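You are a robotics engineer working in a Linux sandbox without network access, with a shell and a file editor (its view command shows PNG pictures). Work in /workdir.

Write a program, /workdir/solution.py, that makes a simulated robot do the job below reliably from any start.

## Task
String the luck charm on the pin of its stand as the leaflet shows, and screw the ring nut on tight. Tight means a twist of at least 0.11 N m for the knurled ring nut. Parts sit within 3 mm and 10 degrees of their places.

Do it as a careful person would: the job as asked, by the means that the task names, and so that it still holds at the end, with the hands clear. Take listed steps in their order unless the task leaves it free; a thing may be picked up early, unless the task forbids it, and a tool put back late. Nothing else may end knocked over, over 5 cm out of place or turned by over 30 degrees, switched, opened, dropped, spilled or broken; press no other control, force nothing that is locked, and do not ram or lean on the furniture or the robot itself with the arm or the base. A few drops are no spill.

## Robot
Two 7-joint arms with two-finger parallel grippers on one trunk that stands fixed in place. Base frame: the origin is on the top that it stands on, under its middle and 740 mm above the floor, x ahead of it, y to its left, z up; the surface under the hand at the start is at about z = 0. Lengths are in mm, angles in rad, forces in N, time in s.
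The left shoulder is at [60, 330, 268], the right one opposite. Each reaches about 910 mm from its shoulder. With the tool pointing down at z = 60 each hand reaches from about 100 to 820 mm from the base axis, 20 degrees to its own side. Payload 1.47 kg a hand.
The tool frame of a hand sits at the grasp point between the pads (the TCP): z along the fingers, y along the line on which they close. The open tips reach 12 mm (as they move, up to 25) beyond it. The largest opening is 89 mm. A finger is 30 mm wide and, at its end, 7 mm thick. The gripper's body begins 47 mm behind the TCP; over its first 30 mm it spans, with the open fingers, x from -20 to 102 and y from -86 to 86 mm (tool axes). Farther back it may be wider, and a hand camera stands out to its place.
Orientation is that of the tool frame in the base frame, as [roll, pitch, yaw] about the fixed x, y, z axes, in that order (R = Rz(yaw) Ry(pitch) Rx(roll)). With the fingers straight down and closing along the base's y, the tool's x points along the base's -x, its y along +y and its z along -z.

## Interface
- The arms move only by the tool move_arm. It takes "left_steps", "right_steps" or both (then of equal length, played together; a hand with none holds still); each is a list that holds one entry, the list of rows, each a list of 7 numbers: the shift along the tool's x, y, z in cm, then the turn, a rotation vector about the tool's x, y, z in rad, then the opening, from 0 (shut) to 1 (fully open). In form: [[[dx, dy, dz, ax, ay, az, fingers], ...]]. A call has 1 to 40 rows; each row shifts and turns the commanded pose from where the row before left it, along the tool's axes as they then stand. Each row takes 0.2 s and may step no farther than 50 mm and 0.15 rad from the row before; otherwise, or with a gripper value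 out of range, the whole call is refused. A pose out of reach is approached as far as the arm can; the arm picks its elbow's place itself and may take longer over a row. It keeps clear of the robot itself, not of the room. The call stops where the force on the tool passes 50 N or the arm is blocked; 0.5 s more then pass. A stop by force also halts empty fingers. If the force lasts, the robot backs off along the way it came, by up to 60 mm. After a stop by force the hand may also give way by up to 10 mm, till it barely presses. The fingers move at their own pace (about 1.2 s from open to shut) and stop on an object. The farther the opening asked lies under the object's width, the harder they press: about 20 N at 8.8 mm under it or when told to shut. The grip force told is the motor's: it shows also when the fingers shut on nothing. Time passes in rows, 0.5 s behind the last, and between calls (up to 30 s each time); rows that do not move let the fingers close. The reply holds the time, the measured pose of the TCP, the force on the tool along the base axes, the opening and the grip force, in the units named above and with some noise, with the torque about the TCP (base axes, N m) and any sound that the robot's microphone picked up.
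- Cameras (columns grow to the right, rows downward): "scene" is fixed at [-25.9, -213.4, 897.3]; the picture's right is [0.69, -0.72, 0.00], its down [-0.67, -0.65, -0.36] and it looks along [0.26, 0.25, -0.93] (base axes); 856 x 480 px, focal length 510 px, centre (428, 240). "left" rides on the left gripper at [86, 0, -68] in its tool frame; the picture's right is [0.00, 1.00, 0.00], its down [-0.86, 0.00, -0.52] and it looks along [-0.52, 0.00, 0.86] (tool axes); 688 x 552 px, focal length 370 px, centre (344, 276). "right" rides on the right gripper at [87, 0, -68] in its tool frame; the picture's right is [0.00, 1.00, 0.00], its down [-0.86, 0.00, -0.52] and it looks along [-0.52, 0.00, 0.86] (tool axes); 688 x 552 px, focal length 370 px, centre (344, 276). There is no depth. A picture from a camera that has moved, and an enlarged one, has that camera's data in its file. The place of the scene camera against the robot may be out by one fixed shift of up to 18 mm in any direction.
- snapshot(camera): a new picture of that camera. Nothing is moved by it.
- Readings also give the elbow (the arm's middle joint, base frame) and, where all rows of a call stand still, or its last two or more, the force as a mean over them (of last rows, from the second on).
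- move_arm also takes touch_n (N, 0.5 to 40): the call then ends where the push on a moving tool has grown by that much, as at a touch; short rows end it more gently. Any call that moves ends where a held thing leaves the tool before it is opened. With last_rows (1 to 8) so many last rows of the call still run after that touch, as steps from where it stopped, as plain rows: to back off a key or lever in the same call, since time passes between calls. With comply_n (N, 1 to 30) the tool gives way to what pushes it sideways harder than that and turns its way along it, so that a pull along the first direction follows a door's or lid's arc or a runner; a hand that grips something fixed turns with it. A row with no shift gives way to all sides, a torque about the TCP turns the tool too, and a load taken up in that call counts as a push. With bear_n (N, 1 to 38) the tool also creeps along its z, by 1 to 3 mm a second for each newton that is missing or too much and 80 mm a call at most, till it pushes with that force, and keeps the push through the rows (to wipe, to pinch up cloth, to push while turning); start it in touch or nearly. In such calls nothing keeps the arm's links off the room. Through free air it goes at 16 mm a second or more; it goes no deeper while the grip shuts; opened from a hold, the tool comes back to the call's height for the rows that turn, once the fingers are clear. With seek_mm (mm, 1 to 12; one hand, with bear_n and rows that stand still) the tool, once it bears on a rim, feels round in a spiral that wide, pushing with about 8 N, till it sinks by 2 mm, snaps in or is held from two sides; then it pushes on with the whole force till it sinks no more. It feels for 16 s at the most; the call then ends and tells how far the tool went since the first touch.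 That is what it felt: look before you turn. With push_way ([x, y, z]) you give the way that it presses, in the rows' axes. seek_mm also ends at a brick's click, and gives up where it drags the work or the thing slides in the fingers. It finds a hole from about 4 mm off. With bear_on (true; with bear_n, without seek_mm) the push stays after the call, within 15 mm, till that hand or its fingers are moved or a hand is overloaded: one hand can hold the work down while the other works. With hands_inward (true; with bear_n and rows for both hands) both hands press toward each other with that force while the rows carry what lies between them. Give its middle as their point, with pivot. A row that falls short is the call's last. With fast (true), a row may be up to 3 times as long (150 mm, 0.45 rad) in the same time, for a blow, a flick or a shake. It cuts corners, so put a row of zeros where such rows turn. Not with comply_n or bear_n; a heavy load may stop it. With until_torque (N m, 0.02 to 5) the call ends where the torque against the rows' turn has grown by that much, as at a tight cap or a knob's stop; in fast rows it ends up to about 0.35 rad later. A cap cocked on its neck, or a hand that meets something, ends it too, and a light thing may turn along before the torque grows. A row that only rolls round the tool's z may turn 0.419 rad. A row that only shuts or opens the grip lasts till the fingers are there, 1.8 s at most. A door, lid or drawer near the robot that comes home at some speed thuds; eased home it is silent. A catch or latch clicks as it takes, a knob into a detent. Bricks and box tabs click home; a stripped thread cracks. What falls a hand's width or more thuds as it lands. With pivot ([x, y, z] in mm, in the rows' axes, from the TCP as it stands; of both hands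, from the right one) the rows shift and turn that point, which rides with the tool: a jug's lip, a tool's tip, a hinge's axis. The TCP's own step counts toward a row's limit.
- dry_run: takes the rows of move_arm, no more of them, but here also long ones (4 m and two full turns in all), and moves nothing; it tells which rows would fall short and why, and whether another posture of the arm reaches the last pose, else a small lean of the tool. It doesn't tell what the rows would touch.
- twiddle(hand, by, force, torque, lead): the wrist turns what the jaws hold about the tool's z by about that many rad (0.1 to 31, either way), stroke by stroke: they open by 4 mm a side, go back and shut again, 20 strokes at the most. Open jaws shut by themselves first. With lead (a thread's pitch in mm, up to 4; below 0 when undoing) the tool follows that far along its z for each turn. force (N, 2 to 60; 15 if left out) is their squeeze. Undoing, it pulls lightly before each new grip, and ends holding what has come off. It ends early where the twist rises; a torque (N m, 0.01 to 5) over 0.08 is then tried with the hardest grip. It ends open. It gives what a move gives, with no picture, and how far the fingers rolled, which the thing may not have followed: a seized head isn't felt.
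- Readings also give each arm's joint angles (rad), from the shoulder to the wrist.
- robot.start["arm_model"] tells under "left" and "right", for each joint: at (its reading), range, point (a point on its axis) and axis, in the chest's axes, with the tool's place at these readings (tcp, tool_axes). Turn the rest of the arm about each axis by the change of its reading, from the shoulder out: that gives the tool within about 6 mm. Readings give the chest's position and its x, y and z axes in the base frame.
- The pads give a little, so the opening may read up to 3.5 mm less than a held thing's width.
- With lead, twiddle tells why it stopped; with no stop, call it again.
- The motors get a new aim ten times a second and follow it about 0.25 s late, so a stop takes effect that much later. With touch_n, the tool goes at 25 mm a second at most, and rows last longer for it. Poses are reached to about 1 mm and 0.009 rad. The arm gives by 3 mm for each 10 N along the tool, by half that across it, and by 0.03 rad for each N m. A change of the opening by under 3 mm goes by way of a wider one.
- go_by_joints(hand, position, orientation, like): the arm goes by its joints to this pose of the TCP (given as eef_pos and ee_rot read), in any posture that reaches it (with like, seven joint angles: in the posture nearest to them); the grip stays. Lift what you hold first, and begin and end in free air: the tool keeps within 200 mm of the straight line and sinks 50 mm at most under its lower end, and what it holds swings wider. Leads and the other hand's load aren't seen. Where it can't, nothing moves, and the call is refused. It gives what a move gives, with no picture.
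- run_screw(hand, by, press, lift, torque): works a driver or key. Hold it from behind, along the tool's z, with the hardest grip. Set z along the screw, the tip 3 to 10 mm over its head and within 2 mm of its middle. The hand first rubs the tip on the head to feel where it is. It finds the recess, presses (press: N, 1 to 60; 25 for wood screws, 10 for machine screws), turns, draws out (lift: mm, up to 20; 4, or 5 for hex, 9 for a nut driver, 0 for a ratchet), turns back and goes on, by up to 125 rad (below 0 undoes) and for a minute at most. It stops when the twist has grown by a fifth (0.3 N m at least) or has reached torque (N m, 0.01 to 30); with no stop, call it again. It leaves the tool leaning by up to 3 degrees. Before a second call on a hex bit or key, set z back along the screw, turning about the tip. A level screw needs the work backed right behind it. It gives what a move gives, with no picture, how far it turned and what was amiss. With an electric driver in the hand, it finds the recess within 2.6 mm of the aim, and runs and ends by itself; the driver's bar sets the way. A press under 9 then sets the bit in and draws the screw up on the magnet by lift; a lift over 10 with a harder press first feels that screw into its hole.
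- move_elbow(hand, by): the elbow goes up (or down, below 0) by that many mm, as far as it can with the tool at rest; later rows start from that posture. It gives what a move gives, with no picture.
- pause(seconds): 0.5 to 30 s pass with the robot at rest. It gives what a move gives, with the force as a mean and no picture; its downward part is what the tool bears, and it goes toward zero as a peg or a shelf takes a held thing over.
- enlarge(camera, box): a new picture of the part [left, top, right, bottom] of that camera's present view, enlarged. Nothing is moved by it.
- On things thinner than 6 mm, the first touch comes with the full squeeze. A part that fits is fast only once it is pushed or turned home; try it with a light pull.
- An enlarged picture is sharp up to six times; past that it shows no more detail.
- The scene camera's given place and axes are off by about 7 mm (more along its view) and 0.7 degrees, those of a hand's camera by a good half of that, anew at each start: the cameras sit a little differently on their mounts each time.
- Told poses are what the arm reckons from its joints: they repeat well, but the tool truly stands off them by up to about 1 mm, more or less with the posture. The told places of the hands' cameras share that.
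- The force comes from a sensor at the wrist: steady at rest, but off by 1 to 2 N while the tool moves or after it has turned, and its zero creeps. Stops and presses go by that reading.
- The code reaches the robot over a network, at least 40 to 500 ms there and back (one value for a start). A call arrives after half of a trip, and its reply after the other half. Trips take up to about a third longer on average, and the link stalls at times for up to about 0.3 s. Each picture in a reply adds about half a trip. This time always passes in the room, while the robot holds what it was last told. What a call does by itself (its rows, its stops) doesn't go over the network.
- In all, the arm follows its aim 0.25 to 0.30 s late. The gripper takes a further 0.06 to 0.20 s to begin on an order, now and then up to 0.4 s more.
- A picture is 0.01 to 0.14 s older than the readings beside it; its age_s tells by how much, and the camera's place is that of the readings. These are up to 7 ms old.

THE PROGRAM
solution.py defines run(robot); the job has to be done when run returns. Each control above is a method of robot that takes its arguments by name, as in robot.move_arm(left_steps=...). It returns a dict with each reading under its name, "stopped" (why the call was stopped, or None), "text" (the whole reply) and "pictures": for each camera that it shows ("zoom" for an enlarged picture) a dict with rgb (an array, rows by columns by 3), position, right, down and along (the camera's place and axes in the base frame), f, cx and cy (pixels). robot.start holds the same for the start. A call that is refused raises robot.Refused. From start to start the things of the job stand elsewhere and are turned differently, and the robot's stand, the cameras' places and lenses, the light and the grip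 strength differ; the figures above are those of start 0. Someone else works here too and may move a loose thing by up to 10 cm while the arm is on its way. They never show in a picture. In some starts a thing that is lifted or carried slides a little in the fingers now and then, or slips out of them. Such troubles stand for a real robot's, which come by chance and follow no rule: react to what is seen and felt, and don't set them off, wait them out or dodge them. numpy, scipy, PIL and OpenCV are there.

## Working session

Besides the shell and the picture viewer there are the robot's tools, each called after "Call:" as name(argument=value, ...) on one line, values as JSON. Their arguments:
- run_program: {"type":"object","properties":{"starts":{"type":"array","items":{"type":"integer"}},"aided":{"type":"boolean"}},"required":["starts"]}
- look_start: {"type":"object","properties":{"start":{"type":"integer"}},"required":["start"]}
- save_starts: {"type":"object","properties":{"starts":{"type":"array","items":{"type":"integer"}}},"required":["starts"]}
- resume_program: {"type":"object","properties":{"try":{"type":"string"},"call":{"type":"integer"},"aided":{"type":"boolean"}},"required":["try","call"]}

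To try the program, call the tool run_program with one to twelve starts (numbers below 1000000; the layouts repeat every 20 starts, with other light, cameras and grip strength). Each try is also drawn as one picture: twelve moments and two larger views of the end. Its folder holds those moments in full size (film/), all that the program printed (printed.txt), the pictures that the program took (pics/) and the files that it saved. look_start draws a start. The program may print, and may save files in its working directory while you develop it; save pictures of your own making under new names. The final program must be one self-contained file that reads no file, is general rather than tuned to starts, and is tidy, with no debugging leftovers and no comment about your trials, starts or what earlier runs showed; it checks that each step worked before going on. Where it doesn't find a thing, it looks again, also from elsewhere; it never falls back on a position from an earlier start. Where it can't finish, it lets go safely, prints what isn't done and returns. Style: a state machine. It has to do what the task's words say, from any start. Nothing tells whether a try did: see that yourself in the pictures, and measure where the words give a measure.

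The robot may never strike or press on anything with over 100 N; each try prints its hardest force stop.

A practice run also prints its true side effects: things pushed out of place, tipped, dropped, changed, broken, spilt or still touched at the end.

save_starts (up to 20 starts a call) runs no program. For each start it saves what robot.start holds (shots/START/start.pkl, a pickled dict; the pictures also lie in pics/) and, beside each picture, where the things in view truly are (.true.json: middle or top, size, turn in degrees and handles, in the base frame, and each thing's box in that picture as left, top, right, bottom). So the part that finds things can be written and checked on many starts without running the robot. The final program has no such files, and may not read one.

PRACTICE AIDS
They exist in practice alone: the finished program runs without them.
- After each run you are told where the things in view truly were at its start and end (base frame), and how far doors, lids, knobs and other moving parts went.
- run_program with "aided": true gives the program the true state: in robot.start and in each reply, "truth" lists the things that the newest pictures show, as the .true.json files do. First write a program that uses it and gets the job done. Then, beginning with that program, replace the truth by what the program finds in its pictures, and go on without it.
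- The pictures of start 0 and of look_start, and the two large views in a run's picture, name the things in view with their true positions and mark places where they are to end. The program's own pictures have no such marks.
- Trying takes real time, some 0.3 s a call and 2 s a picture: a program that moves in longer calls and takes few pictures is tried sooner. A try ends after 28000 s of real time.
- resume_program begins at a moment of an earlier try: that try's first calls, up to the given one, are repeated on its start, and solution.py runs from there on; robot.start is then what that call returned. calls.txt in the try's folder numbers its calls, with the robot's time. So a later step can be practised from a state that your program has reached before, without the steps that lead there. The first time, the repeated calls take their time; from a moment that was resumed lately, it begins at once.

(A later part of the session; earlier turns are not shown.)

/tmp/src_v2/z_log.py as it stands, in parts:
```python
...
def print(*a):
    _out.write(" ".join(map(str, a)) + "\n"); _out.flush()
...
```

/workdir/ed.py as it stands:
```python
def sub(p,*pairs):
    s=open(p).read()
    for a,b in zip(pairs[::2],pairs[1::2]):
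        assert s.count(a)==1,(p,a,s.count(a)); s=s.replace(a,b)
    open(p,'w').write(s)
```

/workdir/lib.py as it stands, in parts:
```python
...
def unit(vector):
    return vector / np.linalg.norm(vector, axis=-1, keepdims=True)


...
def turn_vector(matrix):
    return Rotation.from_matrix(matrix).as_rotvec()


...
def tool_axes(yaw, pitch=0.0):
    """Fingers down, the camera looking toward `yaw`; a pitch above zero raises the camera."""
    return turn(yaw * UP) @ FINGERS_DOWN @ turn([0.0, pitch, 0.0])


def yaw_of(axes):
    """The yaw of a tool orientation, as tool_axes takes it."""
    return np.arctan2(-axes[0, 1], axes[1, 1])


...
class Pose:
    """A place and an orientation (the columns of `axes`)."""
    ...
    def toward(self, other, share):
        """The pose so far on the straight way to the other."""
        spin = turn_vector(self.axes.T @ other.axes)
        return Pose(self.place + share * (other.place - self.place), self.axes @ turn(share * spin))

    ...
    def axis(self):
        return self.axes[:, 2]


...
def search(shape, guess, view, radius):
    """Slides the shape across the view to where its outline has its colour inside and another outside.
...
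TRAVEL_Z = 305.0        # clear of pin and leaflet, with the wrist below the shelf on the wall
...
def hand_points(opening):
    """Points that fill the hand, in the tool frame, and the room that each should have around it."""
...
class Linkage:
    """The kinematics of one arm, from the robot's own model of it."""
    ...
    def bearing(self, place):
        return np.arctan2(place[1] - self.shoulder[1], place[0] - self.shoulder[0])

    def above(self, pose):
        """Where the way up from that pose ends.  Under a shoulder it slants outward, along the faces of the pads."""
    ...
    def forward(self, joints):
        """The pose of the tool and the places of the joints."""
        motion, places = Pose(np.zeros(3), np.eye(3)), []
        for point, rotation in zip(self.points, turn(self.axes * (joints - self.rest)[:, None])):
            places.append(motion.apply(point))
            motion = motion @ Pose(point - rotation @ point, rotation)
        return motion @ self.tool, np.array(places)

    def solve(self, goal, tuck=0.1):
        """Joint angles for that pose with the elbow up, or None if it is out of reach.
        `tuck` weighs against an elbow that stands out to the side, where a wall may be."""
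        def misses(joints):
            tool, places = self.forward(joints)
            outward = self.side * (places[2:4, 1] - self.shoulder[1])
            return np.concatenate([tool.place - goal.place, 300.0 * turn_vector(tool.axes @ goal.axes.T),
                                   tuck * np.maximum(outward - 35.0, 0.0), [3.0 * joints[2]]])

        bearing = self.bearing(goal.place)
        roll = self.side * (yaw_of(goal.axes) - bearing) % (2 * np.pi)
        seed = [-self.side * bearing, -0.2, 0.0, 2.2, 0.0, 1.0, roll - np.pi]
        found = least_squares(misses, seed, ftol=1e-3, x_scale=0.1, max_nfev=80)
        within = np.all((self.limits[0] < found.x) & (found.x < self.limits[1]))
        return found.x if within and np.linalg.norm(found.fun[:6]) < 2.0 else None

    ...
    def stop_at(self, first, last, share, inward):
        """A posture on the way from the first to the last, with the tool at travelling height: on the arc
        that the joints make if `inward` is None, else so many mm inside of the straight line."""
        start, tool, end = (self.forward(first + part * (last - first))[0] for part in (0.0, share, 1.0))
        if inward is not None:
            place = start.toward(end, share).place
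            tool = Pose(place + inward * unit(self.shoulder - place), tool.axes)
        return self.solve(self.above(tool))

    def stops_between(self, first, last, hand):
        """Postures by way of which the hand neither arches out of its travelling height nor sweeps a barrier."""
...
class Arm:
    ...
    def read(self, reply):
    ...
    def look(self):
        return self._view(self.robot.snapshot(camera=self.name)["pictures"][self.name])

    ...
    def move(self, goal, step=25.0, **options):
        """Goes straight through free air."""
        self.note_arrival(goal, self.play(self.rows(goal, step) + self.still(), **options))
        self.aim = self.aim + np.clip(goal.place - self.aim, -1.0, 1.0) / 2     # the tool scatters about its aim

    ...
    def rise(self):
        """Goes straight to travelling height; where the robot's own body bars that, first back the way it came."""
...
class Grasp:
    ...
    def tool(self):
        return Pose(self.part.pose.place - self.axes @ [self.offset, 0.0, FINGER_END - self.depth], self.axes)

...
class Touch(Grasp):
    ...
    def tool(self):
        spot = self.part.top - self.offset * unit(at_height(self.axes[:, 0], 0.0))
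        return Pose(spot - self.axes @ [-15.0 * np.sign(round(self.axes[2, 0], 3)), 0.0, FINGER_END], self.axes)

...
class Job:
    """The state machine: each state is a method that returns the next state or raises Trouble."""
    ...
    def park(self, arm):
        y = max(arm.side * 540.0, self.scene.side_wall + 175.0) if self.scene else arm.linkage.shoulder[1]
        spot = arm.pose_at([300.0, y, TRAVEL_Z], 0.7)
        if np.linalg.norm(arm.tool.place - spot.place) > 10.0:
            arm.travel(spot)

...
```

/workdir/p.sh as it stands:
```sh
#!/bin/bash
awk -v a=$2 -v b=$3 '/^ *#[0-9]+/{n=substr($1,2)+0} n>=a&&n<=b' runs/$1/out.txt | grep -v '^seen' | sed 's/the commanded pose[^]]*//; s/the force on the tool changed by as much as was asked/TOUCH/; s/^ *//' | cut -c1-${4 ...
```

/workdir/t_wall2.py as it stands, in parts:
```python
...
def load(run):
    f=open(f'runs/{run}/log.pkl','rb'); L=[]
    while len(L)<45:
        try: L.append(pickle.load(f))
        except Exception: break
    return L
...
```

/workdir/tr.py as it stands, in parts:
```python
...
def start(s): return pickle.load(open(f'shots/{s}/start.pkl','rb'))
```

```bash
cd /workdir && cat > t_st.py <<'E'
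import pickle,glob,re,numpy as np
np.set_printoptions(precision=2,suppress=True,linewidth=200)
S={}
for f in glob.glob('shots/*/start.pkl'):
    S[int(f.split('/')[1])]=pickle.load(open(f,'rb'))
for f in sorted(glob.glob('runs/*/log.pkl')):
    n=int(re.search(r'start(\d+)',f).group(1))
    if n in S: continue
    try: r=pickle.load(open(f,'rb'))[2]
    except Exception: continue
    if r['clock']==0: S[n]=r
for n in sorted(S,key=lambda n:(n%20,n)):
    r=S[n]; r.pop('pictures',None)
    print(n,np.round(r['left_eef_pos']),np.round(r['left_joint angles'][:3],1),np.round(r['right_eef_pos']),np.round(r['right_joint angles'][:3],1))
pickle.dump(S,open('v/starts.pkl','wb'))
E
python3 t_st.py
```

```text
0 [381.  90. 352.] [ 0.8 -0.3 -0.2] [ 397. -238.  274.] [ 1.3 -0.7 -0.8]
20 [384.  75. 342.] [ 0.8 -0.2 -0.1] [ 334. -205.  360.] [ 1.1 -0.7 -0.4]
40 [388.  54. 315.] [ 0.6 -0.2  0.1] [ 344. -185.  349.] [ 1.1 -0.6 -0.4]
100 [442. 136. 260.] [ 0.7 -0.2 -0.2] [ 330. -211.  355.] [ 1.1 -0.7 -0.4]
1 [389.  41. 301.] [ 0.6 -0.1  0.2] [ 441. -456.  263.] [-1.2 -0.4  0.8]
21 [463.  18. 271.] [0.4 0.1 0.3] [ 420. -484.  276.] [-1.2 -0.4  0.7]
2 [435. 158. 256.] [ 0.7 -0.2 -0.2] [ 441. -223.  353.] [ 1.7 -0.7 -1. ]
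22 [378. 102. 291.] [ 0.8 -0.3 -0.1] [ 395. -240.  334.] [ 1.3 -0.7 -0.7]
42 [366. 140. 338.] [ 1.1 -0.4 -0.4] [ 328. -213.  360.] [ 1.1 -0.7 -0.4]
102 [442. 139. 285.] [ 0.7 -0.2 -0.2] [ 431. -238.  293.] [ 1.6 -0.8 -1. ]
3 [445. 128. 274.] [ 0.9 -0.2 -0.4] [ 367. -281.  319.] [ 1.2 -0.9 -0.7]
23 [386.  60. 304.] [ 0.6 -0.2  0.1] [ 381. -261.  286.] [ 1.3 -0.8 -0.8]
43 [384.  77. 292.] [ 0.7 -0.2 -0. ] [ 336. -201.  363.] [ 1.  -0.7 -0.4]
103 [452.  98. 266.] [ 0.5 -0.1  0.1] [ 392. -246.  284.] [ 1.3 -0.7 -0.8]
4 [433. 166. 294.] [ 0.7 -0.2 -0.2] [ 416. -202.  287.] [ 1.4 -0.6 -0.8]
24 [361. 151. 332.] [ 1.1 -0.5 -0.4] [ 412. -212.  270.] [ 1.4 -0.6 -0.9]
5 [462. -40. 231.] [0.6 0.3 0.2] [ 325. -429.  252.] [-1.  -0.8  0.5]
25 [387. -63. 324.] [0.8 0.1 0.1] [ 392. -494.  283.] [-1.1 -0.4  0.5]
6 [364. 145. 358.] [ 1.1 -0.5 -0.4] [ 414. -205.  311.] [ 1.4 -0.6 -0.8]
26 [380.  96. 357.] [ 0.8 -0.3 -0.2] [ 355. -166.  324.] [ 1.  -0.5 -0.4]
106 [374. 116. 351.] [ 1.1 -0.4 -0.4] [ 353. -171.  361.] [ 1.1 -0.5 -0.4]
7 [386. -67. 308.] [0.8 0.1 0.1] [ 378. -517.  302.] [-1.1 -0.4  0.5]
27 [320. -10. 346.] [ 0.8 -0.2  0.1] [ 447. -475.  270.] [-1.2 -0.3  0.8]
47 [389. -46. 294.] [0.7 0.1 0.1] [ 365. -540.  351.] [-1.  -0.4  0.3]
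127 [389. -45. 298.] [0.7 0.1 0.1] [ 387. -511.  338.] [-1.1 -0.4  0.5]
147 [390. -35. 306.] [0.7 0.  0.1] [ 186. -710.  359.] [-1.2 -0.3 -0.1]
227 [387. -61. 287.] [0.8 0.1 0.1] [ 388. -516.  351.] [-1.2 -0.4  0.5]
8 [387.  61. 295.] [ 0.7 -0.2 -0. ] [ 408. -345.  266.] [-1.  -0.6  0.8]
28 [455.  82. 253.] [ 0.5 -0.   0.1] [ 464. -413.  274.] [-1.  -0.3  0.8]
48 [458.  71. 232.] [0.5 0.  0.1] [ 421. -403.  276.] [-1.  -0.5  0.7]
108 [391.  18. 353.] [ 0.5 -0.1  0.2] [ 373. -274.  320.] [ 1.2 -0.8 -0.7]
9 [362. 335. 344.] [ 1.3 -1.1 -0.7] [380. -98. 330.] [ 0.8 -0.3 -0.2]
29 [390. 248. 310.] [ 1.4 -0.8 -0.8] [385. -75. 333.] [ 0.7 -0.2 -0. ]
49 [425. 339. 288.] [ 0.8 -0.5 -0.7] [391. -23. 347.] [ 0.7 -0.1  0.1]
109 [278. 666. 253.] [-0.5 -0.3 -0.5] [382. -86. 289.] [ 0.8 -0.3 -0.1]
229 [412. 341. 285.] [ 1.3 -0.9 -0.9] [390. -37. 341.] [ 0.6 -0.1  0.1]
10 [388.  53. 318.] [ 0.6 -0.2  0.1] [ 424. -325.  283.] [-1.  -0.6  0.8]
30 [444. 130. 264.] [ 0.8 -0.1 -0.3] [ 399. -234.  306.] [ 1.3 -0.7 -0.8]
130 [380.  95. 320.] [ 0.9 -0.3 -0.2] [ 485. -395.  273.] [-1.1 -0.2  0.8]
230 [450. 110. 362.] [ 2.3 -0.8 -1.2] [ 393. -246.  281.] [ 1.3 -0.7 -0.8]
11 [463. -10. 352.] [0.4 0.2 0.3] [ 358. -418.  318.] [-0.9 -0.7  0.4]
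31 [463.  13. 274.] [0.5 0.1 0.2] [ 448. -458.  282.] [-1.4 -0.4  0.9]
12 [386.  62. 308.] [ 0.8 -0.2 -0.1] [ 355. -298.  335.] [ 1.2 -0.9 -0.7]
52 [463.  -2. 351.] [0.4 0.2 0.3] [ 432. -361.  293.] [-1.  -0.5  0.7]
112 [387.  63. 302.] [ 0.8 -0.2 -0.1] [ 386. -313.  288.] [ 1.1 -0.8 -0.8]
13 [391. -20. 262.] [0.7 0.  0.1] [ 403. -351.  265.] [-0.9 -0.6  0.7]
33 [389.  47. 306.] [ 0.6 -0.2  0.1] [ 421. -431.  292.] [-1.1 -0.5  0.7]
133 [462. -33. 315.] [0.5 0.2 0.2] [ 420. -484.  265.] [-1.2 -0.4  0.7]
233 [390.  36. 323.] [ 0.6 -0.1  0.2] [ 386. -403.  296.] [-0.8 -0.6  0.5]
14 [389.  42. 340.] [ 0.4 -0.1  0.3] [ 217. -578.  272.] [-1.6 -0.7  0.4]
34 [382.  84. 307.] [ 0.7 -0.2 -0.1] [ 441. -301.  355.] [ 1.4 -0.7 -0.9]
54 [390.  38. 310.] [ 0.6 -0.1  0.1] [ 477. -378.  296.] [-1.1 -0.3  0.8]
114 [383.  80. 314.] [ 0.7 -0.2 -0. ] [ 418. -331.  309.] [-1.  -0.6  0.8]
214 [380.  93. 291.] [ 0.8 -0.3 -0.2] [ 376. -269.  304.] [ 1.2 -0.8 -0.7]
15 [463. -23. 338.] [0.6 0.2 0.2] [ 356. -403.  361.] [-0.9 -0.7  0.4]
55 [461. -44. 232.] [0.6 0.3 0.2] [ 398. -472.  272.] [-1.  -0.4  0.5]
115 [462. -34. 232.] [0.6 0.2 0.1] [ 372. -522.  321.] [-1.  -0.4  0.4]
215 [462. -26. 326.] [0.5 0.2 0.2] [ 367. -369.  349.] [-0.9 -0.7  0.5]
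16 [479. 366. 263.] [-0.4 -0.2  0.3] [454. -90. 257.] [ 0.4 -0.   0.1]
36 [402. 228. 263.] [ 1.3 -0.6 -0.8] [387. -58. 293.] [ 0.6 -0.2  0.1]
116 [379. 265. 314.] [ 1.1 -0.7 -0.7] [381. -88. 328.] [ 0.8 -0.3 -0.1]
216 [402. 228. 312.] [ 1.  -0.5 -0.6] [457. -73. 262.] [ 0.5 -0.   0.1]
17 [418. 199. 296.] [ 0.7 -0.3 -0.3] [ 476. -133.  289.] [ 0.4 -0.1  0.1]
37 [345. 186. 339.] [ 0.9 -0.6 -0.3] [ 365. -142.  308.] [ 1.  -0.4 -0.3]
117 [342. 191. 357.] [ 1.1 -0.6 -0.4] [ 377. -107.  337.] [ 0.8 -0.3 -0.2]
217 [423. 189. 286.] [ 1.3 -0.4 -0.8] [380. -93. 330.] [ 0.8 -0.3 -0.1]
18 [439. 147. 297.] [ 0.7 -0.2 -0.2] [ 412. -212.  261.] [ 1.4 -0.6 -0.9]
58 [348. 180. 358.] [ 0.9 -0.5 -0.3] [ 441. -140.  275.] [ 1.5 -0.3 -0.9]
19 [388.  50. 320.] [ 0.6 -0.2  0.1] [ 374. -272.  330.] [ 1.2 -0.8 -0.7]
39 [388.  52. 295.] [ 0.6 -0.2  0.1] [ 480. -302.  259.] [ 1.3 -0.4 -1.1]
59 [448. 113. 276.] [ 0.5 -0.1  0. ] [ 384. -259.  327.] [ 1.3 -0.8 -0.7]
```

```bash
cd /workdir && ls runs/036_start230/film; grep -il "shelf" runs/*/printed.txt shots/*/pics/*.json 2>/dev/null | head; grep -l "force on the tool passed" runs/*/out.txt | head -20; python3 - <<'E'
import json,glob
N=set()
for f in glob.glob('/workdir/shots/*/pics/*.true.json'):
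    d=json.load(open(f))
    for t in (d if isinstance(d,list) else d.get('things',d.values())):
        try: N.add(t['name'])
        except Exception: pass
print(N)
E
```

```text
00_0s.png
01_38s.png
02_81s.png
03_128s.png
04_167s.png
05_229s.png
06_287s.png
07_394s.png
08_490s.png
09_677s.png
10_820s.png
11_939s.png
runs/014_start24/out.txt
runs/020_start7/out.txt
runs/036_start230/out.txt
{'bead board', 'knurled ring nut', 'large brass coin', 'stringing stand', 'amber bead', 'lacquer bead', 'jade disc', 'rosewood bead', 'porcelain bead', 'onyx bead', 'luck charm leaflet', 'coin board'}
```

View /workdir/runs/036_start230/pics/000_scene.png

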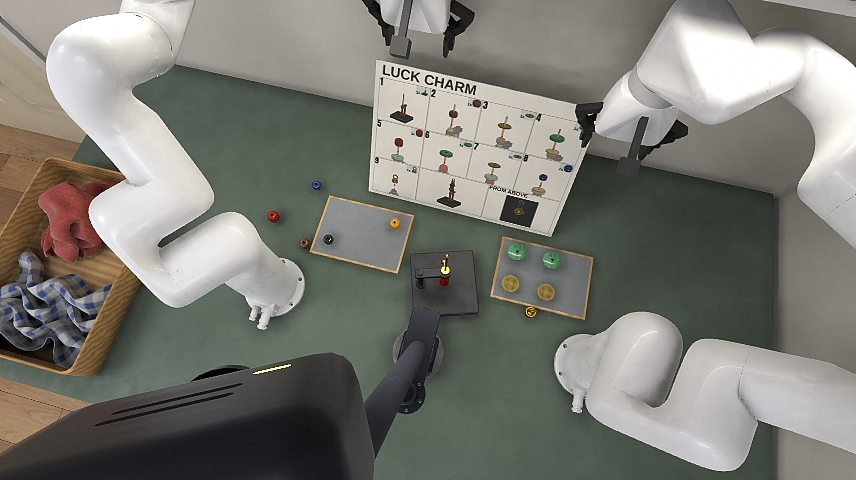

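```bash
cd /workdir && grep -h -B1 "force on the tool passed" runs/014_start24/out.txt runs/020_start7/out.txt | cut -c1-200; cat > t_arch.py <<'E'
import pickle,lib,numpy as np,sys
np.set_printoptions(precision=1,suppress=True,linewidth=200)
S=pickle.load(open('v/starts.pkl','rb'))
rows=[]
for n,r in S.items():
    for h in('left','right'):
        K=lib.Linkage(r,h); j=np.array(r[h+'_joint angles'])
        t,p=K.forward(j)
        w0=p[5].copy()
        # rise: keep posture
        g=K.above(t)
        f=lambda q: np.concatenate([K.forward(q)[0].place-g.place,300*lib.turn_vector(K.forward(q)[0].axes@g.axes.T),3*(q-j)])
        j0=lib.least_squares(f,j).x
        place=np.array([300,K.shoulder[1],305.]); goal=lib.Pose(place,lib.tool_axes(K.bearing(place)+K.side*0.7))
        j1=K.solve(goal)
        st=K.stops_between(j0,j1,lib.hand_points(89))
        Q=[q for leg in zip([j0,*st],[*st,j1]) for q in np.linspace(*leg,13)]
        F=[K.forward(q) for q in Q]
        i=np.argmax([f[1][5][2] for f in F])
        rows.append((F[i][1][5][2],n,h,len(st),F[i][1][5],F[i][1][6],min(f[0].place[2] for f in F),max(f[0].place[2] for f in F),max(abs(f[1][2:4,1]).max() for f in F),abs(p[2:4,1]).max(),max(f[0].place[0] for f in F)-t.place[0],w0))
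for r in sorted(rows,key=lambda r:-r[0])[:12]: print(*[np.round(x) if not isinstance(x,str) else x for x in r[1:]])
print('lowest'); 
for r in sorted(rows,key=lambda r:r[6])[:5]: print(*[np.round(x) if not isinstance(x,str) else x for x in r[1:]])
print('elbow')
for r in sorted(rows,key=lambda r:-r[8])[:8]: print(*[np.round(x) if not isinstance(x,str) else x for x in r[1:]])
print('forward')
for r in sorted(rows,key=lambda r:-r[10])[:5]: print(*[np.round(x) if not isinstance(x,str) else x for x in r[1:]])
print('start wrist')
for r in sorted(rows,key=lambda r:-r[11][2])[:14]: print(r[1],r[2],r[11])
E
python3 t_arch.py
```

```text
   #207 enlarge {'camera': 'right'} 
   #208 425s move_arm r 9  [236.0, -222.4, 33.4] F [0.3, -0.1, 1.0] T 0.0 w 35.5 27.2 [ 0.2 -0.5  0.5  3.1  0.3  0.6 -1. ] ['stopped in row 2 (right hand): the force on the tool passed its limit at 50
Setback with the brass coin in FIND_PIN: the right arm was stopped in row 2 (right hand): the force on the tool passed its limit at 50 N (the readings are from after the stop); the commanded pose is n
--
   #663 1377s move_arm r 8 {'bear_n': 28} [291.1, -385.2, 23.1] F [-9.6, -1.2, 28.4] T 0.06 w 43.2 7.5 [-0.2 -0.3 -0.1  3.1 -0.   0.4 -1.1] 
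   #664 1378s move_arm r 1  [292.4, -385.4, 24.1] F [-0.4, 0.3, 1.5] T 0.0 w 35.8 25.5 [-0.2 -0.3 -0.1  3.1 -0.1  0.4 -1.1] ['stopped in row 1 (right hand): the force on the tool passed its limit at 5
--
   #85 dry_run  every row is in reach
   #86 191s go_by_joints r 0  [460.1, -347.6, 306.5] F [0.3, 0.2, -0.2] T -0.05 w 88.8 0.1 [ 0.2 -0.2 -0.   2.  -0.4  1.5 -0.5] ['stopped (right hand): the force on the tool passed its limit at 61 N (
Setback with the lacquer bead in APPROACH: the right arm was stopped (right hand): the force on the tool passed its limit at 61 N (the readings are from after the stop); the commanded pose is now the 
--
   #124 dry_run  every row is in reach
   #125 281s go_by_joints r 0  [460.1, -343.2, 304.6] F [0.0, 0.5, -0.9] T -0.05 w 36.9 0.0 [ 0.2 -0.2 -0.   2.1 -0.4  1.4 -0.5] ['stopped (right hand): the force on the tool passed its limit at 72 N 
Setback with the lacquer bead in APPROACH: the right arm was stopped (right hand): the force on the tool passed its limit at 72 N (the readings are from after the stop); the commanded pose is now the 
--
   #191 dry_run  every row is in reach
   #192 446s go_by_joints r 0  [460.0, -352.4, 306.7] F [0.1, -0.1, -0.2] T -0.04 w 36.9 0.0 [ 0.2 -0.2 -0.   2.  -0.4  1.5 -0.5] ['stopped (right hand): the force on the tool passed its limit at 60 N
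Setback with the lacquer bead in APPROACH: the right arm was stopped (right hand): the force on the tool passed its limit at 60 N (the readings are from after the stop); the commanded pose is now the 
--
   #258 dry_run  every row is in reach
   #259 615s go_by_joints r 0  [460.0, -353.2, 305.0] F [0.3, 0.8, 0.0] T -0.06 w 36.9 0.0 [ 0.2 -0.2 -0.   2.  -0.4  1.4 -0.5] ['stopped (right hand): the force on the tool passed its limit at 78 N (
Setback with the lacquer bead in APPROACH: the right arm was stopped (right hand): the force on the tool passed its limit at 78 N (the readings are from after the stop); the commanded pose is now the 
--
   #316 dry_run  every row is in reach
   #317 752s go_by_joints r 0  [479.7, -353.3, 319.8] F [-6.9, -1.0, 4.0] T -0.08 w 31.2 0.0 [-0.  -0.1 -0.   1.9 -0.1  1.5 -1.7] ['stopped (right hand): the force on the tool passed its limit at 50 N
Setback with the lacquer bead in APPROACH: the right arm was stopped (right hand): the force on the tool passed its limit at 50 N (the readings are from after the stop); the commanded pose is now the 
--
   #433 dry_run  every row is in reach
   #434 1022s go_by_joints l 0  [481.5, 256.6, 307.0] F [-5.5, -0.7, -0.1] T -0.14 w 39.6 0.1 [ 0.2 -0.2 -0.   2.  -0.   1.3 -1.5] ['stopped (left hand): the force on the tool passed its limit at 50 N
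Setback with the brass coin in APPROACH: the left arm was stopped (left hand): the force on the tool passed its limit at 50 N (the readings are from after the stop); the commanded pose is now the meas
--
   #557 dry_run  every row is in reach
   #558 1322s go_by_joints l 0  [478.5, 288.1, 309.4] F [-5.8, 1.1, 1.2] T -0.02 w 49.6 0.1 [ 0.1 -0.2 -0.   2.1  0.   1.3 -1.7] ['stopped (left hand): the force on the tool passed its limit at 50 N (
Setback with the brass coin in APPROACH: the left arm was stopped (left hand): the force on the tool passed its limit at 50 N (the readings are from after the stop); the commanded pose is now the meas
--
   #627 dry_run  every row is in reach
   #628 1484s go_by_joints l 0  [481.6, 260.8, 309.1] F [-0.2, 0.0, 0.8] T -0.01 w 41.6 0.1 [ 0.2 -0.2 -0.   2.  -0.   1.3 -1.5] ['stopped (left hand): the force on the tool passed its limit at 50 N (
Setback with the brass coin in APPROACH: the left arm was stopped (left hand): the force on the tool passed its limit at 50 N (the readings are from after the stop); the commanded pose is now the meas
--
   #697 dry_run  every row is in reach
   #698 1648s go_by_joints l 0  [479.5, 274.4, 309.0] F [-8.0, 1.1, 3.3] T 0.07 w 46.4 0.0 [ 0.1 -0.2 -0.   2.  -0.   1.3 -1.6] ['stopped (left hand): the force on the tool passed its limit at 50 N (t
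Setback with the brass coin in APPROACH: the left arm was stopped (left hand): the force on the tool passed its limit at 50 N (the readings are from after the stop); the commanded pose is now the meas
230 left 0 [290. 344. 606.] [358. 288. 520.] 305.0 371.0 548.0 487.0 0.0 [414. 178. 609.]
2 right 0 [ 280. -351.  583.] [ 352. -311.  492.] 305.0 343.0 529.0 517.0 0.0 [ 388. -278.  600.]
102 right 0 [ 271. -353.  583.] [ 344. -314.  492.] 305.0 342.0 537.0 538.0 -0.0 [ 379. -293.  540.]
34 right 0 [ 271. -370.  581.] [ 347. -338.  489.] 305.0 340.0 528.0 520.0 0.0 [ 378. -345.  602.]
229 left 2 [219. 397. 577.] [297. 364. 488.] 305.0 339.0 546.0 548.0 -0.0 [349. 385. 532.]
9 left 3 [186. 391. 575.] [263. 356. 485.] 305.0 336.0 584.0 579.0 0.0 [306. 387. 591.]
29 left 0 [256. 344. 573.] [329. 309. 480.] 305.0 331.0 540.0 539.0 0.0 [337. 303. 557.]
108 left 0 [305. 223. 572.] [377. 199. 475.] 305.0 325.0 366.0 342.0 6.0 [335.  70. 600.]
49 right 0 [ 306. -230.  571.] [ 377. -204.  474.] 305.0 325.0 374.0 347.0 6.0 [335. -74. 594.]
59 left 0 [313. 262. 570.] [387. 244. 473.] 305.0 324.0 362.0 344.0 -0.0 [382. 150. 522.]
229 right 0 [ 302. -234.  570.] [ 374. -209.  473.] 305.0 323.0 374.0 353.0 4.0 [333. -88. 587.]
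3 right 0 [ 243. -347.  570.] [ 317. -318.  476.] 305.0 326.0 540.0 539.0 0.0 [ 310. -331.  566.]
lowest
55 left 1 [388. 109. 562.] [453.  70. 465.] 305.0 315.0 367.0 287.0 2.0 [407.   9. 478.]
5 left 1 [388. 112. 562.] [453.  73. 465.] 305.0 315.0 367.0 288.0 2.0 [408.  13. 478.]
115 left 1 [387. 117. 562.] [453.  79. 465.] 305.0 315.0 367.0 290.0 1.0 [406.  18. 479.]
48 left 1 [364. 183. 558.] [434. 153. 461.] 305.0 311.0 365.0 328.0 -0.0 [394. 112. 479.]
5 right 0 [ 240. -344.  558.] [ 312. -372.  462.] 305.0 312.0 330.0 169.0 -0.0 [ 268. -379.  499.]
elbow
9 left 3 [186. 391. 575.] [263. 356. 485.] 305.0 336.0 584.0 579.0 0.0 [306. 387. 591.]
12 right 3 [ 201. -366.  568.] [ 275. -331.  476.] 305.0 326.0 554.0 551.0 0.0 [ 297. -348.  581.]
230 left 0 [290. 344. 606.] [358. 288. 520.] 305.0 371.0 548.0 487.0 0.0 [414. 178. 609.]
229 left 2 [219. 397. 577.] [297. 364. 488.] 305.0 339.0 546.0 548.0 -0.0 [349. 385. 532.]
3 right 0 [ 243. -347.  570.] [ 317. -318.  476.] 305.0 326.0 540.0 539.0 0.0 [ 310. -331.  566.]
29 left 0 [256. 344. 573.] [329. 309. 480.] 305.0 331.0 540.0 539.0 0.0 [337. 303. 557.]
102 right 0 [ 271. -353.  583.] [ 344. -314.  492.] 305.0 342.0 537.0 538.0 -0.0 [ 379. -293.  540.]
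108 right 0 [ 248. -345.  569.] [ 321. -315.  475.] 305.0 325.0 535.0 534.0 0.0 [ 315. -323.  567.]
forward
147 right 0 [ 254. -474.  563.] [ 316. -517.  466.] 305.0 316.0 330.0 309.0 139.0 [ 161. -638.  605.]
14 right 0 [ 231. -407.  557.] [ 291. -454.  460.] 305.0 311.0 330.0 174.0 87.0 [ 196. -505.  519.]
109 left 0 [261. 439. 563.] [335. 459. 466.] 305.0 317.0 332.0 335.0 61.0 [229. 608. 499.]
27 left 0 [286. 213. 567.] [355. 182. 470.] 305.0 320.0 388.0 366.0 38.0 [273.  50. 593.]
7 left 1 [348. 103. 560.] [409.  57. 464.] 305.0 314.0 366.0 305.0 23.0 [338.  -8. 555.]
start wrist
43 right [ 277.9 -251.2  609.7]
230 left [414.2 177.7 609.5]
15 right [ 290.7 -363.6  608.6]
106 right [ 296.5 -221.7  608. ]
20 right [ 277.2 -256.9  607.1]
42 right [ 271.8 -263.4  606.9]
147 right [ 161.2 -638.5  605.5]
6 left [307.1 195.9 605.3]
58 left [287.3 226.5 605.1]
26 left [320.8 143.6 603.8]
117 left [285.1 240.8 603.7]
34 right [ 378.5 -345.   602.3]
100 right [ 272.7 -263.1  601.6]
108 left [335.   69.7 600. ]
```

```bash
cd /workdir && cat mk.sh && cat > src/x_shelf.py <<'E'

def run(robot):
    job = Job(robot)
    right, left = job.arms
    for arm in (left, right):
        arm.rise()
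        arm.move(Pose(np.array([300.0, arm.side * 250.0, TRAVEL_Z]), arm.tool.axes))
        job.park(arm)
    for arm, y, yaw in ((left, 330, 0.0), (left, 130, 0.4), (left, 330, -0.5), (right, -330, 0.0), (right, -130, -0.3)):
        for pitch in (-1.1, 1.1):
            goal = Pose(np.array([330.0, y, 420.0]), tool_axes(yaw, pitch))
            if goal.axis[0] < 0: continue
            try:
                arm.read(robot.go_by_joints(hand=arm.name, position=goal.place.tolist(), orientation=Rotation.from_matrix(goal.axes).as_euler("xyz").tolist()))
                arm.look()
            except robot.Refused:
                pass
E
./mk.sh src/x_shelf.py
```

```text
#!/bin/bash
cd /workdir
cat src/[a-h]_*.py > lib.py; echo "
def DEBUG(*a): print(*[round(float(x),2) if isinstance(x,(float,np.floating)) else x for x in a])" >> lib.py
cat lib.py $1 src/z_log.py > solution.py
```

Call:
run_program(starts=[230], aided=true)

```text
start 230: the program ran to its end; ended at 36 s after 20 calls; force stops 0; side effects: none; picture: runs/037_start230/film.png
truly, at the start (base frame, mm): stringing stand middle [152.0, -15.0, 106.0], turned 18.0 degrees; rosewood bead middle [165.0, 300.0, 9.0], turned 19.0 degrees; large brass coin middle [185.0, -150.0, 19.0], turned -90.0 degrees; jade disc middle [255.0, -150.0, 23.0], turned -90.0 degrees; lacquer bead middle [207.0, 386.0, 13.0], turned 40.0 degrees; jade disc middle [255.0, -225.0, 23.0], turned -90.0 degrees; large brass coin middle [185.0, -225.0, 19.0], turned -90.0 degrees; porcelain bead middle [305.0, 320.0, 9.0], turned 79.0 degrees; knurled ring nut middle [139.0, -203.0, 19.0], turned 102.0 degrees; luck charm leaflet middle [415.0, -10.0, 133.0], turned -91.0 degrees; coin board middle [220.0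, -215.0, 11.0], turned -90.0 degrees; amber bead middle [255.0, 120.0, 18.0], turned -90.0 degrees; bead board middle [220.0, 185.0, 4.0], turned -90.0 degrees
truly, at the end (base frame, mm): stringing stand middle [152.0, -15.0, 106.0], turned 18.0 degrees; rosewood bead middle [165.0, 300.0, 9.0], turned 19.0 degrees; large brass coin middle [185.0, -150.0, 19.0], turned -90.0 degrees; jade disc middle [255.0, -150.0, 23.0], turned -90.0 degrees; lacquer bead middle [207.0, 386.0, 13.0], turned 40.0 degrees; jade disc middle [255.0, -225.0, 23.0], turned -90.0 degrees; large brass coin middle [185.0, -225.0, 19.0], turned -90.0 degrees; porcelain bead middle [305.0, 320.0, 9.0], turned 79.0 degrees; knurled ring nut middle [139.0, -203.0, 19.0], turned 102.0 degrees; coin board middle [220.0, -215.0, 11.0], turned -90.0 degrees; luck charm leaflet middle [415.0, -10.0, 133.0], turned -91.0 degrees; onyx bead middle [185.0, 250.0, 17.0], turned -90.0 degrees
```

```bash
cd /workdir && ./p.sh 037_start230 0 30 200; ls runs/037_start230/pics/*.png; python3 - <<'E'
import cv2,glob,numpy as np
F=[f for f in sorted(glob.glob('/workdir/runs/037_start230/pics/*.png')) if '/000_' not in f]
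I=[cv2.resize(cv2.imread(f),(516,414))[::-1,::-1] for f in F]
while len(I)%3: I.append(I[0]*0)
cv2.imwrite('/workdir/v/m.png',np.vstack([np.hstack(I[i:i+3]) for i in range(0,len(I),3)]))
E
```

```text
#1 2s move_arm l 4  [449.2, 110.6, 304.8] F [0.1, 0.0, 0.1] T 0.01 w 88.9 0.2 [ 2.2 -0.8 -1.2  1.9 -0.8  1.6 -2. ] 
#2 4s move_arm l 10  [299.9, 249.6, 304.7] F [0.2, 0.2, 0.2] T 0.0 w 88.9 0.0 [ 1.7 -1.3 -0.7  2.4 -0.7  1.9 -1.9] 
#3 8s go_by_joints l 0  [213.0, 295.9, 304.5] F [0.2, 0.2, -0.1] T 0.0 w 88.9 0.0 [ 0.2 -1.2  0.   2.6  0.   1.7 -2.7] 
#4 9s go_by_joints l 0  [212.2, 304.8, 305.1] F [0.1, 0.0, 0.2] T 0.01 w 88.9 0.1 [ 0.1 -1.2  0.   2.6  0.   1.7 -2.7] 
#5 10s go_by_joints l 0  [211.5, 313.1, 305.0] F [-0.1, 0.1, 0.2] T 0.02 w 88.9 0.0 [ 0.1 -1.2  0.   2.6 -0.   1.7 -2.6] 
#6 11s go_by_joints l 0  [211.0, 322.1, 304.8] F [0.1, 0.1, 0.2] T 0.01 w 88.9 0.1 [ 0.1 -1.2  0.   2.6 -0.   1.7 -2.5] 
#7 12s go_by_joints l 0  [299.9, 330.0, 305.5] F [-0.1, 0.2, 0.3] T 0.02 w 88.9 0.2 [ 0.  -0.8 -0.   2.5 -0.   1.5 -2.4] 
#8 14s move_arm r 2  [392.5, -245.6, 305.1] F [0.2, 0.3, -0.3] T -0.01 w 88.9 0.0 [ 1.3 -0.7 -0.8  2.2 -0.5  1.5 -2.4] 
#9 16s move_arm r 5  [299.9, -250.8, 304.7] F [0.2, 0.3, -0.2] T -0.01 w 88.9 0.1 [ 1.2 -1.  -0.5  2.4 -0.4  1.6 -2.3] 
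#10 18s go_by_joints r 0  [300.4, -329.4, 304.8] F [-0.2, 0.1, -0.1] T -0.04 w 88.9 0.0 [ 0.  -0.8 -0.   2.5 -0.   1.5 -2.4] 
#11 24s go_by_joints l 0  [329.9, 329.7, 419.8] F [0.4, -0.1, 0.3] T 0.0 w 88.9 0.0 [-0.7 -1.1 -0.   2.5 -2.3 -0.9 -0.9] 
#12 snapshot {'camera': 'left'} 
#13 27s go_by_joints l 0  [329.9, 129.8, 419.8] F [0.1, -0.3, 0.2] T 0.05 w 88.9 0.1 [ 0.2 -1.   0.7  2.5 -0.4  1.  -1.9] 
#14 snapshot {'camera': 'left'} 
#15 31s go_by_joints l 0  [330.2, 330.2, 420.2] F [0.5, -0.5, 0.6] T -0.02 w 88.9 0.1 [ 0.  -0.9 -0.5  2.4 -2.6 -0.9 -1.2] 
#16 snapshot {'camera': 'left'} 
#17 34s go_by_joints r 0  [352.9, -287.5, 370.7] F [-0.2, -0.1, 0.0] T -0.02 w 88.9 0.0 [ 0.1 -0.8 -0.1  2.4  0.1  1.3 -2.7] ['the right wrist leant on something, up to 51 N', 'stopped (right hand): t
#18 snapshot {'camera': 'right'} 
#19 36s go_by_joints r 0  [353.6, -286.7, 370.2] F [0.1, 0.1, -0.2] T -0.04 w 88.9 0.0 [ 0.1 -0.8 -0.1  2.4  0.1  1.3 -2.7] ['the right wrist leant on something, up to 18 N', 'stopped (right hand): th
#20 snapshot {'camera': 'right'} 
real time 39 cpu 1

runs/037_start230/pics/000_left.png
runs/037_start230/pics/000_right.png
runs/037_start230/pics/000_scene.png
runs/037_start230/pics/015_left.png
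runs/037_start230/pics/017_left.png
runs/037_start230/pics/020_left.png
runs/037_start230/pics/022_right.png
runs/037_start230/pics/024_right.png
```

View /workdir/v/m.png

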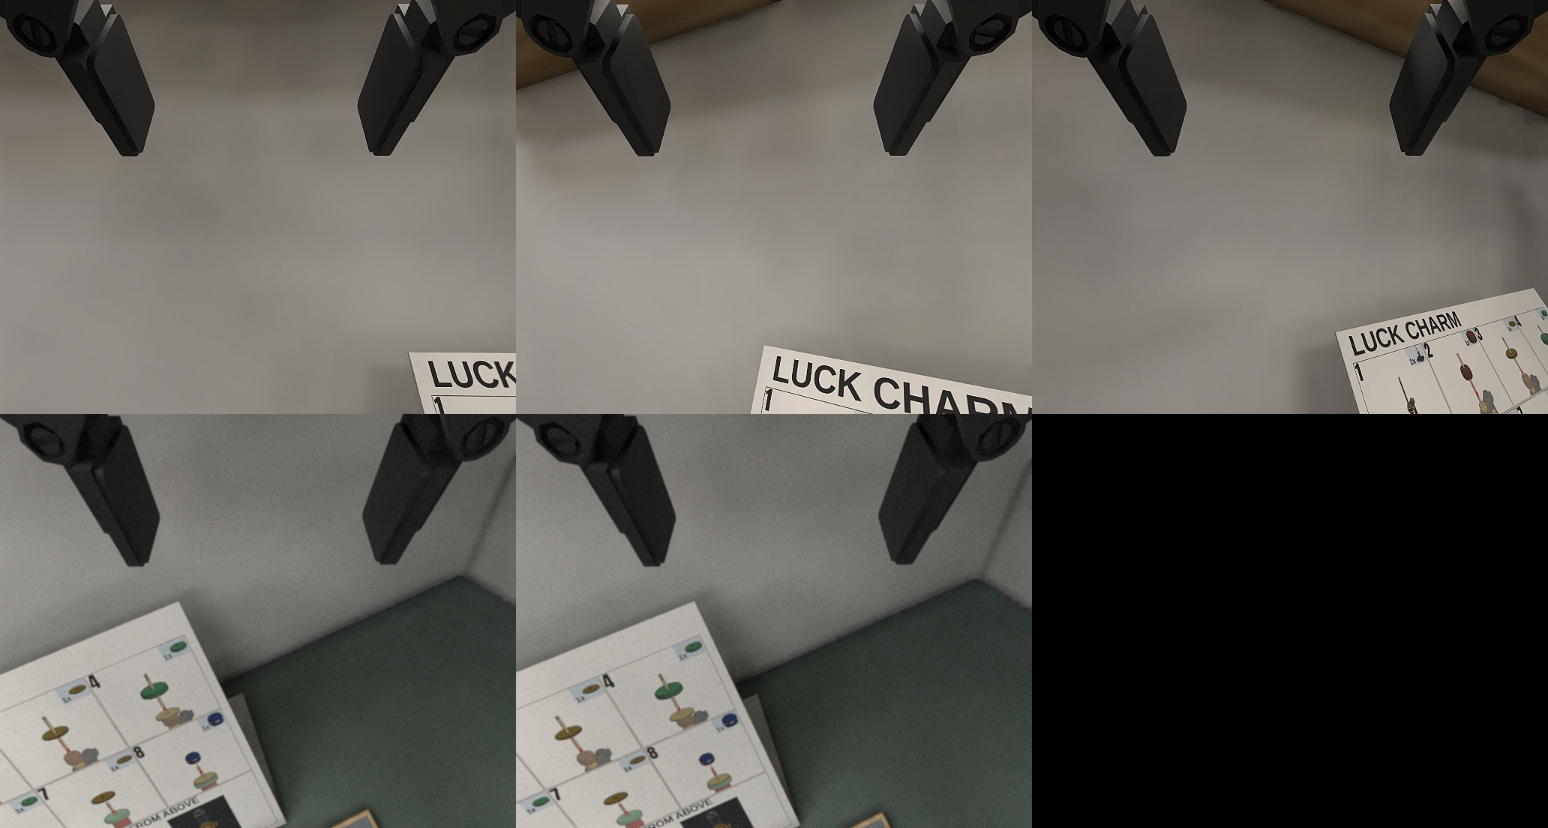

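```bash
cd /workdir && cp lib.py /tmp/lib_old.py && cp -r src /tmp/src_v3 && python3 - <<'E'
from ed import sub
sub('src/e_arm.py','''    def solve(self, goal, tuck=0.1):
        """Joint angles for that pose with the elbow up, or None if it is out of reach.
        `tuck` weighs against an elbow that stands out to the side, where a wall may be."""
        def misses(joints):
            tool, places = self.forward(joints)
            outward = self.side * (places[2:4, 1] - self.shoulder[1])
            return np.concatenate([tool.place - goal.place, 300.0 * turn_vector(tool.axes @ goal.axes.T),
                                   tuck * np.maximum(outward - 35.0, 0.0), [3.0 * joints[2]]])

        bearing = self.bearing(goal.place)
        roll = self.side * (yaw_of(goal.axes) - bearing) % (2 * np.pi)
        seed = [-self.side * bearing, -0.2, 0.0, 2.2, 0.0, 1.0, roll - np.pi]
''','''    def solve(self, goal, tuck=0.1, like=None):
        """Joint angles for that pose, or None if it is out of reach: the nearest to `like`, else with the elbow up.
        `tuck` then weighs against an elbow that stands out to the side, where a wall may be."""
        def misses(joints):
            tool, places = self.forward(joints)
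            outward = np.maximum(self.side * (places[2:4, 1] - self.shoulder[1]) - 35.0, 0.0)
            posture = [*(tuck * outward), 3.0 * joints[2]] if like is None else 3.0 * (joints - like)
            return np.concatenate([tool.place - goal.place, 300.0 * turn_vector(tool.axes @ goal.axes.T), posture])

        bearing = self.bearing(goal.place)
        roll = self.side * (yaw_of(goal.axes) - bearing) % (2 * np.pi)
        seed = [-self.side * bearing, -0.2, 0.0, 2.2, 0.0, 1.0, roll - np.pi] if like is None else like
''')
sub('src/e_arm.py','''        start, tool, end = (self.forward(first + part * (last - first))[0] for part in (0.0, share, 1.0))
        if inward is not None:
            place = start.toward(end, share).place
            tool = Pose(place + inward * unit(self.shoulder - place), tool.axes)
        return self.solve(self.above(tool))
''','''        between = first + share * (last - first)
        start, tool, end = (self.forward(joints)[0] for joints in (first, between, last))
        if inward is None:
            return self.solve(self.above(tool), like=between)
        place = start.toward(end, share).place
        return self.solve(self.above(Pose(place + inward * unit(self.shoulder - place), tool.axes)))
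''')
E
./mk.sh && python3 t_arch.py | head -28
cat > t_arch2.py <<'E'
import pickle,glob,sys,numpy as np,importlib.util
import lib
sp=importlib.util.spec_from_file_location('old','/tmp/lib_old.py'); old=importlib.util.module_from_spec(sp); sys.modules['old']=old; sp.loader.exec_module(old)
import lg
from multiprocessing import Pool
def one(run):
    L=lg.load(run); out=[]
    if L[0][2]['clock']>0: return out
    K={h:(old.Linkage(L[0][2],h),lib.Linkage(L[0][2],h)) for h in('left','right')}
    J={h:np.array(L[0][2][h+'_joint angles']) for h in K}; cur=None
    for i,(n,k,r,t) in enumerate(L):
        if n=='go_by_joints':
            h=k['hand']
            if cur is None: cur=[J[h]]
            cur.append(np.array(r[h+'_joint angles']))
            if i+1==len(L) or L[i+1][0]!=n or L[i+1][1]['hand']!=h:
                res=[]
                for kk,st in ((K[h][0],cur[1:-1]),(K[h][0],None),(K[h][1],None)):
                    if st is None: st=kk.stops_between(cur[0],cur[-1],lib.hand_points(40))
                    F=[kk.forward(q) for leg in zip([cur[0],*st],[*st,cur[-1]]) for q in np.linspace(*leg,13)]
                    res+= [len(st),max(f[1][5][2] for f in F),min(f[0].place[2] for f in F),max((kk.side*f[1][2:4,1]).max() for f in F)]
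                out.append((run,i,h,t,np.round(res))); cur=None
        if 'left_joint angles' in r:
            for h in K: J[h]=np.array(r[h+'_joint angles'])
    return out
runs=[f.split('/')[1] for f in sorted(glob.glob('runs/03[2-6]*/log.pkl')+glob.glob('runs/02[4-6]*/log.pkl'))]
with Pool(6) as p: R=sum(p.map(one,runs),[])
pickle.dump(R,open('v/arch.pkl','wb'))
np.set_printoptions(precision=0)
print(len(R))
for name,key in(('run wrist',lambda r:-r[4][1]),('new wrist',lambda r:-r[4][9]),('run low',lambda r:r[4][2]),('new low',lambda r:r[4][10]),('elbow diff',lambda r:r[4][7]-r[4][11])):
    print(name)
    for r in sorted(R,key=key)[:5]: print('  ',*r)
E
OMP_NUM_THREADS=1 timeout 550 python3 t_arch2.py
```

```text
108 left 0 [305. 223. 572.] [377. 199. 475.] 305.0 325.0 366.0 342.0 6.0 [335.  70. 600.]
49 right 0 [ 306. -230.  571.] [ 377. -204.  474.] 305.0 325.0 374.0 347.0 6.0 [335. -74. 594.]
59 left 0 [313. 262. 570.] [387. 244. 473.] 305.0 324.0 362.0 344.0 -0.0 [382. 150. 522.]
229 right 0 [ 302. -234.  570.] [ 374. -209.  473.] 305.0 323.0 374.0 353.0 4.0 [333. -88. 587.]
233 left 0 [301. 230. 570.] [373. 206. 473.] 305.0 323.0 369.0 350.0 4.0 [332.  85. 569.]
54 left 0 [301. 231. 569.] [373. 208. 472.] 305.0 323.0 369.0 351.0 4.0 [332.  87. 557.]
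59 right 0 [ 256. -342.  569.] [ 330. -311.  475.] 305.0 325.0 524.0 522.0 0.0 [ 326. -308.  574.]
1 left 0 [300. 232. 569.] [372. 209. 472.] 305.0 322.0 369.0 352.0 4.0 [331.  90. 548.]
0 right 0 [ 267. -337.  569.] [ 339. -304.  475.] 305.0 325.0 512.0 513.0 -0.0 [ 340. -289.  521.]
33 left 0 [299. 235. 568.] [371. 211. 471.] 305.0 322.0 371.0 354.0 3.0 [330.  95. 553.]
24 right 0 [ 268. -334.  568.] [ 342. -304.  474.] 305.0 324.0 491.0 490.0 -0.0 [ 356. -262.  517.]
6 right 0 [ 271. -333.  568.] [ 344. -302.  474.] 305.0 324.0 488.0 486.0 0.0 [ 358. -256.  558.]
lowest
39 right 1 [ 250. -354.  558.] [ 328. -338.  463.] 305.0 314.0 461.0 454.0 0.0 [ 411. -332.  506.]
55 left 1 [390. 111. 562.] [454.  72. 465.] 305.0 315.0 358.0 287.0 2.0 [407.   9. 478.]
5 left 1 [390. 114. 562.] [454.  75. 465.] 305.0 315.0 358.0 288.0 2.0 [408.  13. 478.]
115 left 1 [388. 119. 562.] [453.  80. 465.] 305.0 315.0 359.0 290.0 2.0 [406.  18. 479.]
48 left 1 [364. 184. 558.] [434. 154. 461.] 305.0 311.0 358.0 328.0 -0.0 [394. 112. 479.]
elbow
9 left 1 [260. 390. 558.] [326. 344. 464.] 305.0 315.0 584.0 579.0 0.0 [306. 387. 591.]
230 left 1 [231. 347. 561.] [311. 322. 471.] 305.0 322.0 555.0 487.0 0.0 [414. 178. 609.]
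12 right 1 [ 264. -357.  555.] [ 330. -313.  461.] 305.0 311.0 554.0 551.0 0.0 [ 297. -348.  581.]
229 left 1 [301. 389. 557.] [371. 350. 463.] 305.0 314.0 546.0 548.0 -0.0 [349. 385. 532.]
3 right 1 [ 278. -344.  555.] [ 344. -301.  460.] 305.0 310.0 540.0 539.0 0.0 [ 310. -331.  566.]
29 left 1 [229. 339. 555.] [307. 324. 461.] 305.0 311.0 540.0 539.0 0.0 [337. 303. 557.]
102 right 1 [ 232. -345.  557.] [ 311. -328.  464.] 305.0 315.0 538.0 538.0 -0.0 [ 379. -293.  540.]
108 right 1 [ 227. -339.  555.] [ 305. -326.  460.] 305.0 310.0 535.0 534.0 0.0 [ 315. -323.  567.]
forward
1879
run wrist
   036_start230 2 left SURVEY rosewood bead [  0. 601. 305. 550.   0. 601. 305. 550.   0. 601. 305. 550.]
   034_start8 339 left  [  5. 595. 304. 598.   5. 596. 304. 598.   1. 569. 304. 598.]
   034_start6 96 left  [  5. 594. 305. 590.   5. 593. 305. 590.   1. 565. 305. 589.]
   025_start130 295 right APPROACH lacquer bead [  4. 590. 305. 608.   4. 589. 305. 608.   1. 575. 305. 608.]
   026_start102 4 right SURVEY rosewood bead [  0. 589. 305. 536.   0. 589. 305. 536.   1. 565. 305. 536.]
new wrist
   036_start230 2 left SURVEY rosewood bead [  0. 601. 305. 550.   0. 601. 305. 550.   0. 601. 305. 550.]
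   034_start19 149 right  [  1. 572. 304. 374.   0. 578. 304. 374.   0. 578. 304. 374.]
   026_start114 2 right SURVEY rosewood bead [  0. 577. 305. 317.   0. 577. 305. 317.   0. 577. 305. 317.]
   032_start11 541 right  [  0. 576. 305. 372.   0. 576. 305. 372.   0. 576. 305. 372.]
   036_start215 380 right FIND_PIN ring nut [  0. 576. 305. 378.   0. 576. 305. 378.   0. 576. 305. 378.]
run low
   032_start2 969 left  [  1. 563. 233. 371.   1. 563. 235. 367.   3. 563. 293. 343.]
   032_start2 582 left  [  1. 560. 282. 369.   1. 560. 283. 368.   3. 559. 299. 337.]
   032_start2 810 left  [  1. 561. 283. 371.   1. 561. 285. 368.   1. 561. 285. 368.]
   025_start130 34 left APPROACH rosewood bead [  0. 548. 290. 365.   0. 548. 290. 365.   0. 548. 290. 365.]
   026_start130 34 left APPROACH rosewood bead [  0. 548. 290. 365.   0. 548. 290. 365.   0. 548. 290. 365.]
new low
   032_start2 810 left  [  1. 561. 283. 371.   1. 561. 285. 368.   1. 561. 285. 368.]
   025_start130 34 left APPROACH rosewood bead [  0. 548. 290. 365.   0. 548. 290. 365.   0. 548. 290. 365.]
   026_start130 34 left APPROACH rosewood bead [  0. 548. 290. 365.   0. 548. 290. 365.   0. 548. 290. 365.]
   026_start103 15 right SURVEY rosewood bead [  0. 539. 292. 367.   0. 539. 292. 367.   0. 539. 292. 367.]
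   032_start10 26 left  [  0. 539. 292. 366.   0. 539. 292. 366.   0. 539. 292. 366.]
elbow diff
   036_start216 288 right APPROACH brass coin [  3. 574. 304. 402.   3. 572. 305. 401.   1. 560. 305. 440.]
   025_start116 237 right APPROACH brass coin [  3. 572. 304. 403.   3. 571. 304. 402.   1. 559. 304. 439.]
   025_start116 93 right FIND_PIN brass coin [  3. 557. 304. 383.   3. 557. 304. 383.   1. 560. 304. 415.]
   036_start215 94 left FIND_PIN rosewood bead [  3. 557. 305. 384.   3. 557. 305. 384.   1. 561. 305. 414.]
   026_start103 98 right FIND_PIN brass coin [  3. 562. 305. 384.   3. 562. 305. 384.   1. 557. 305. 413.]
```

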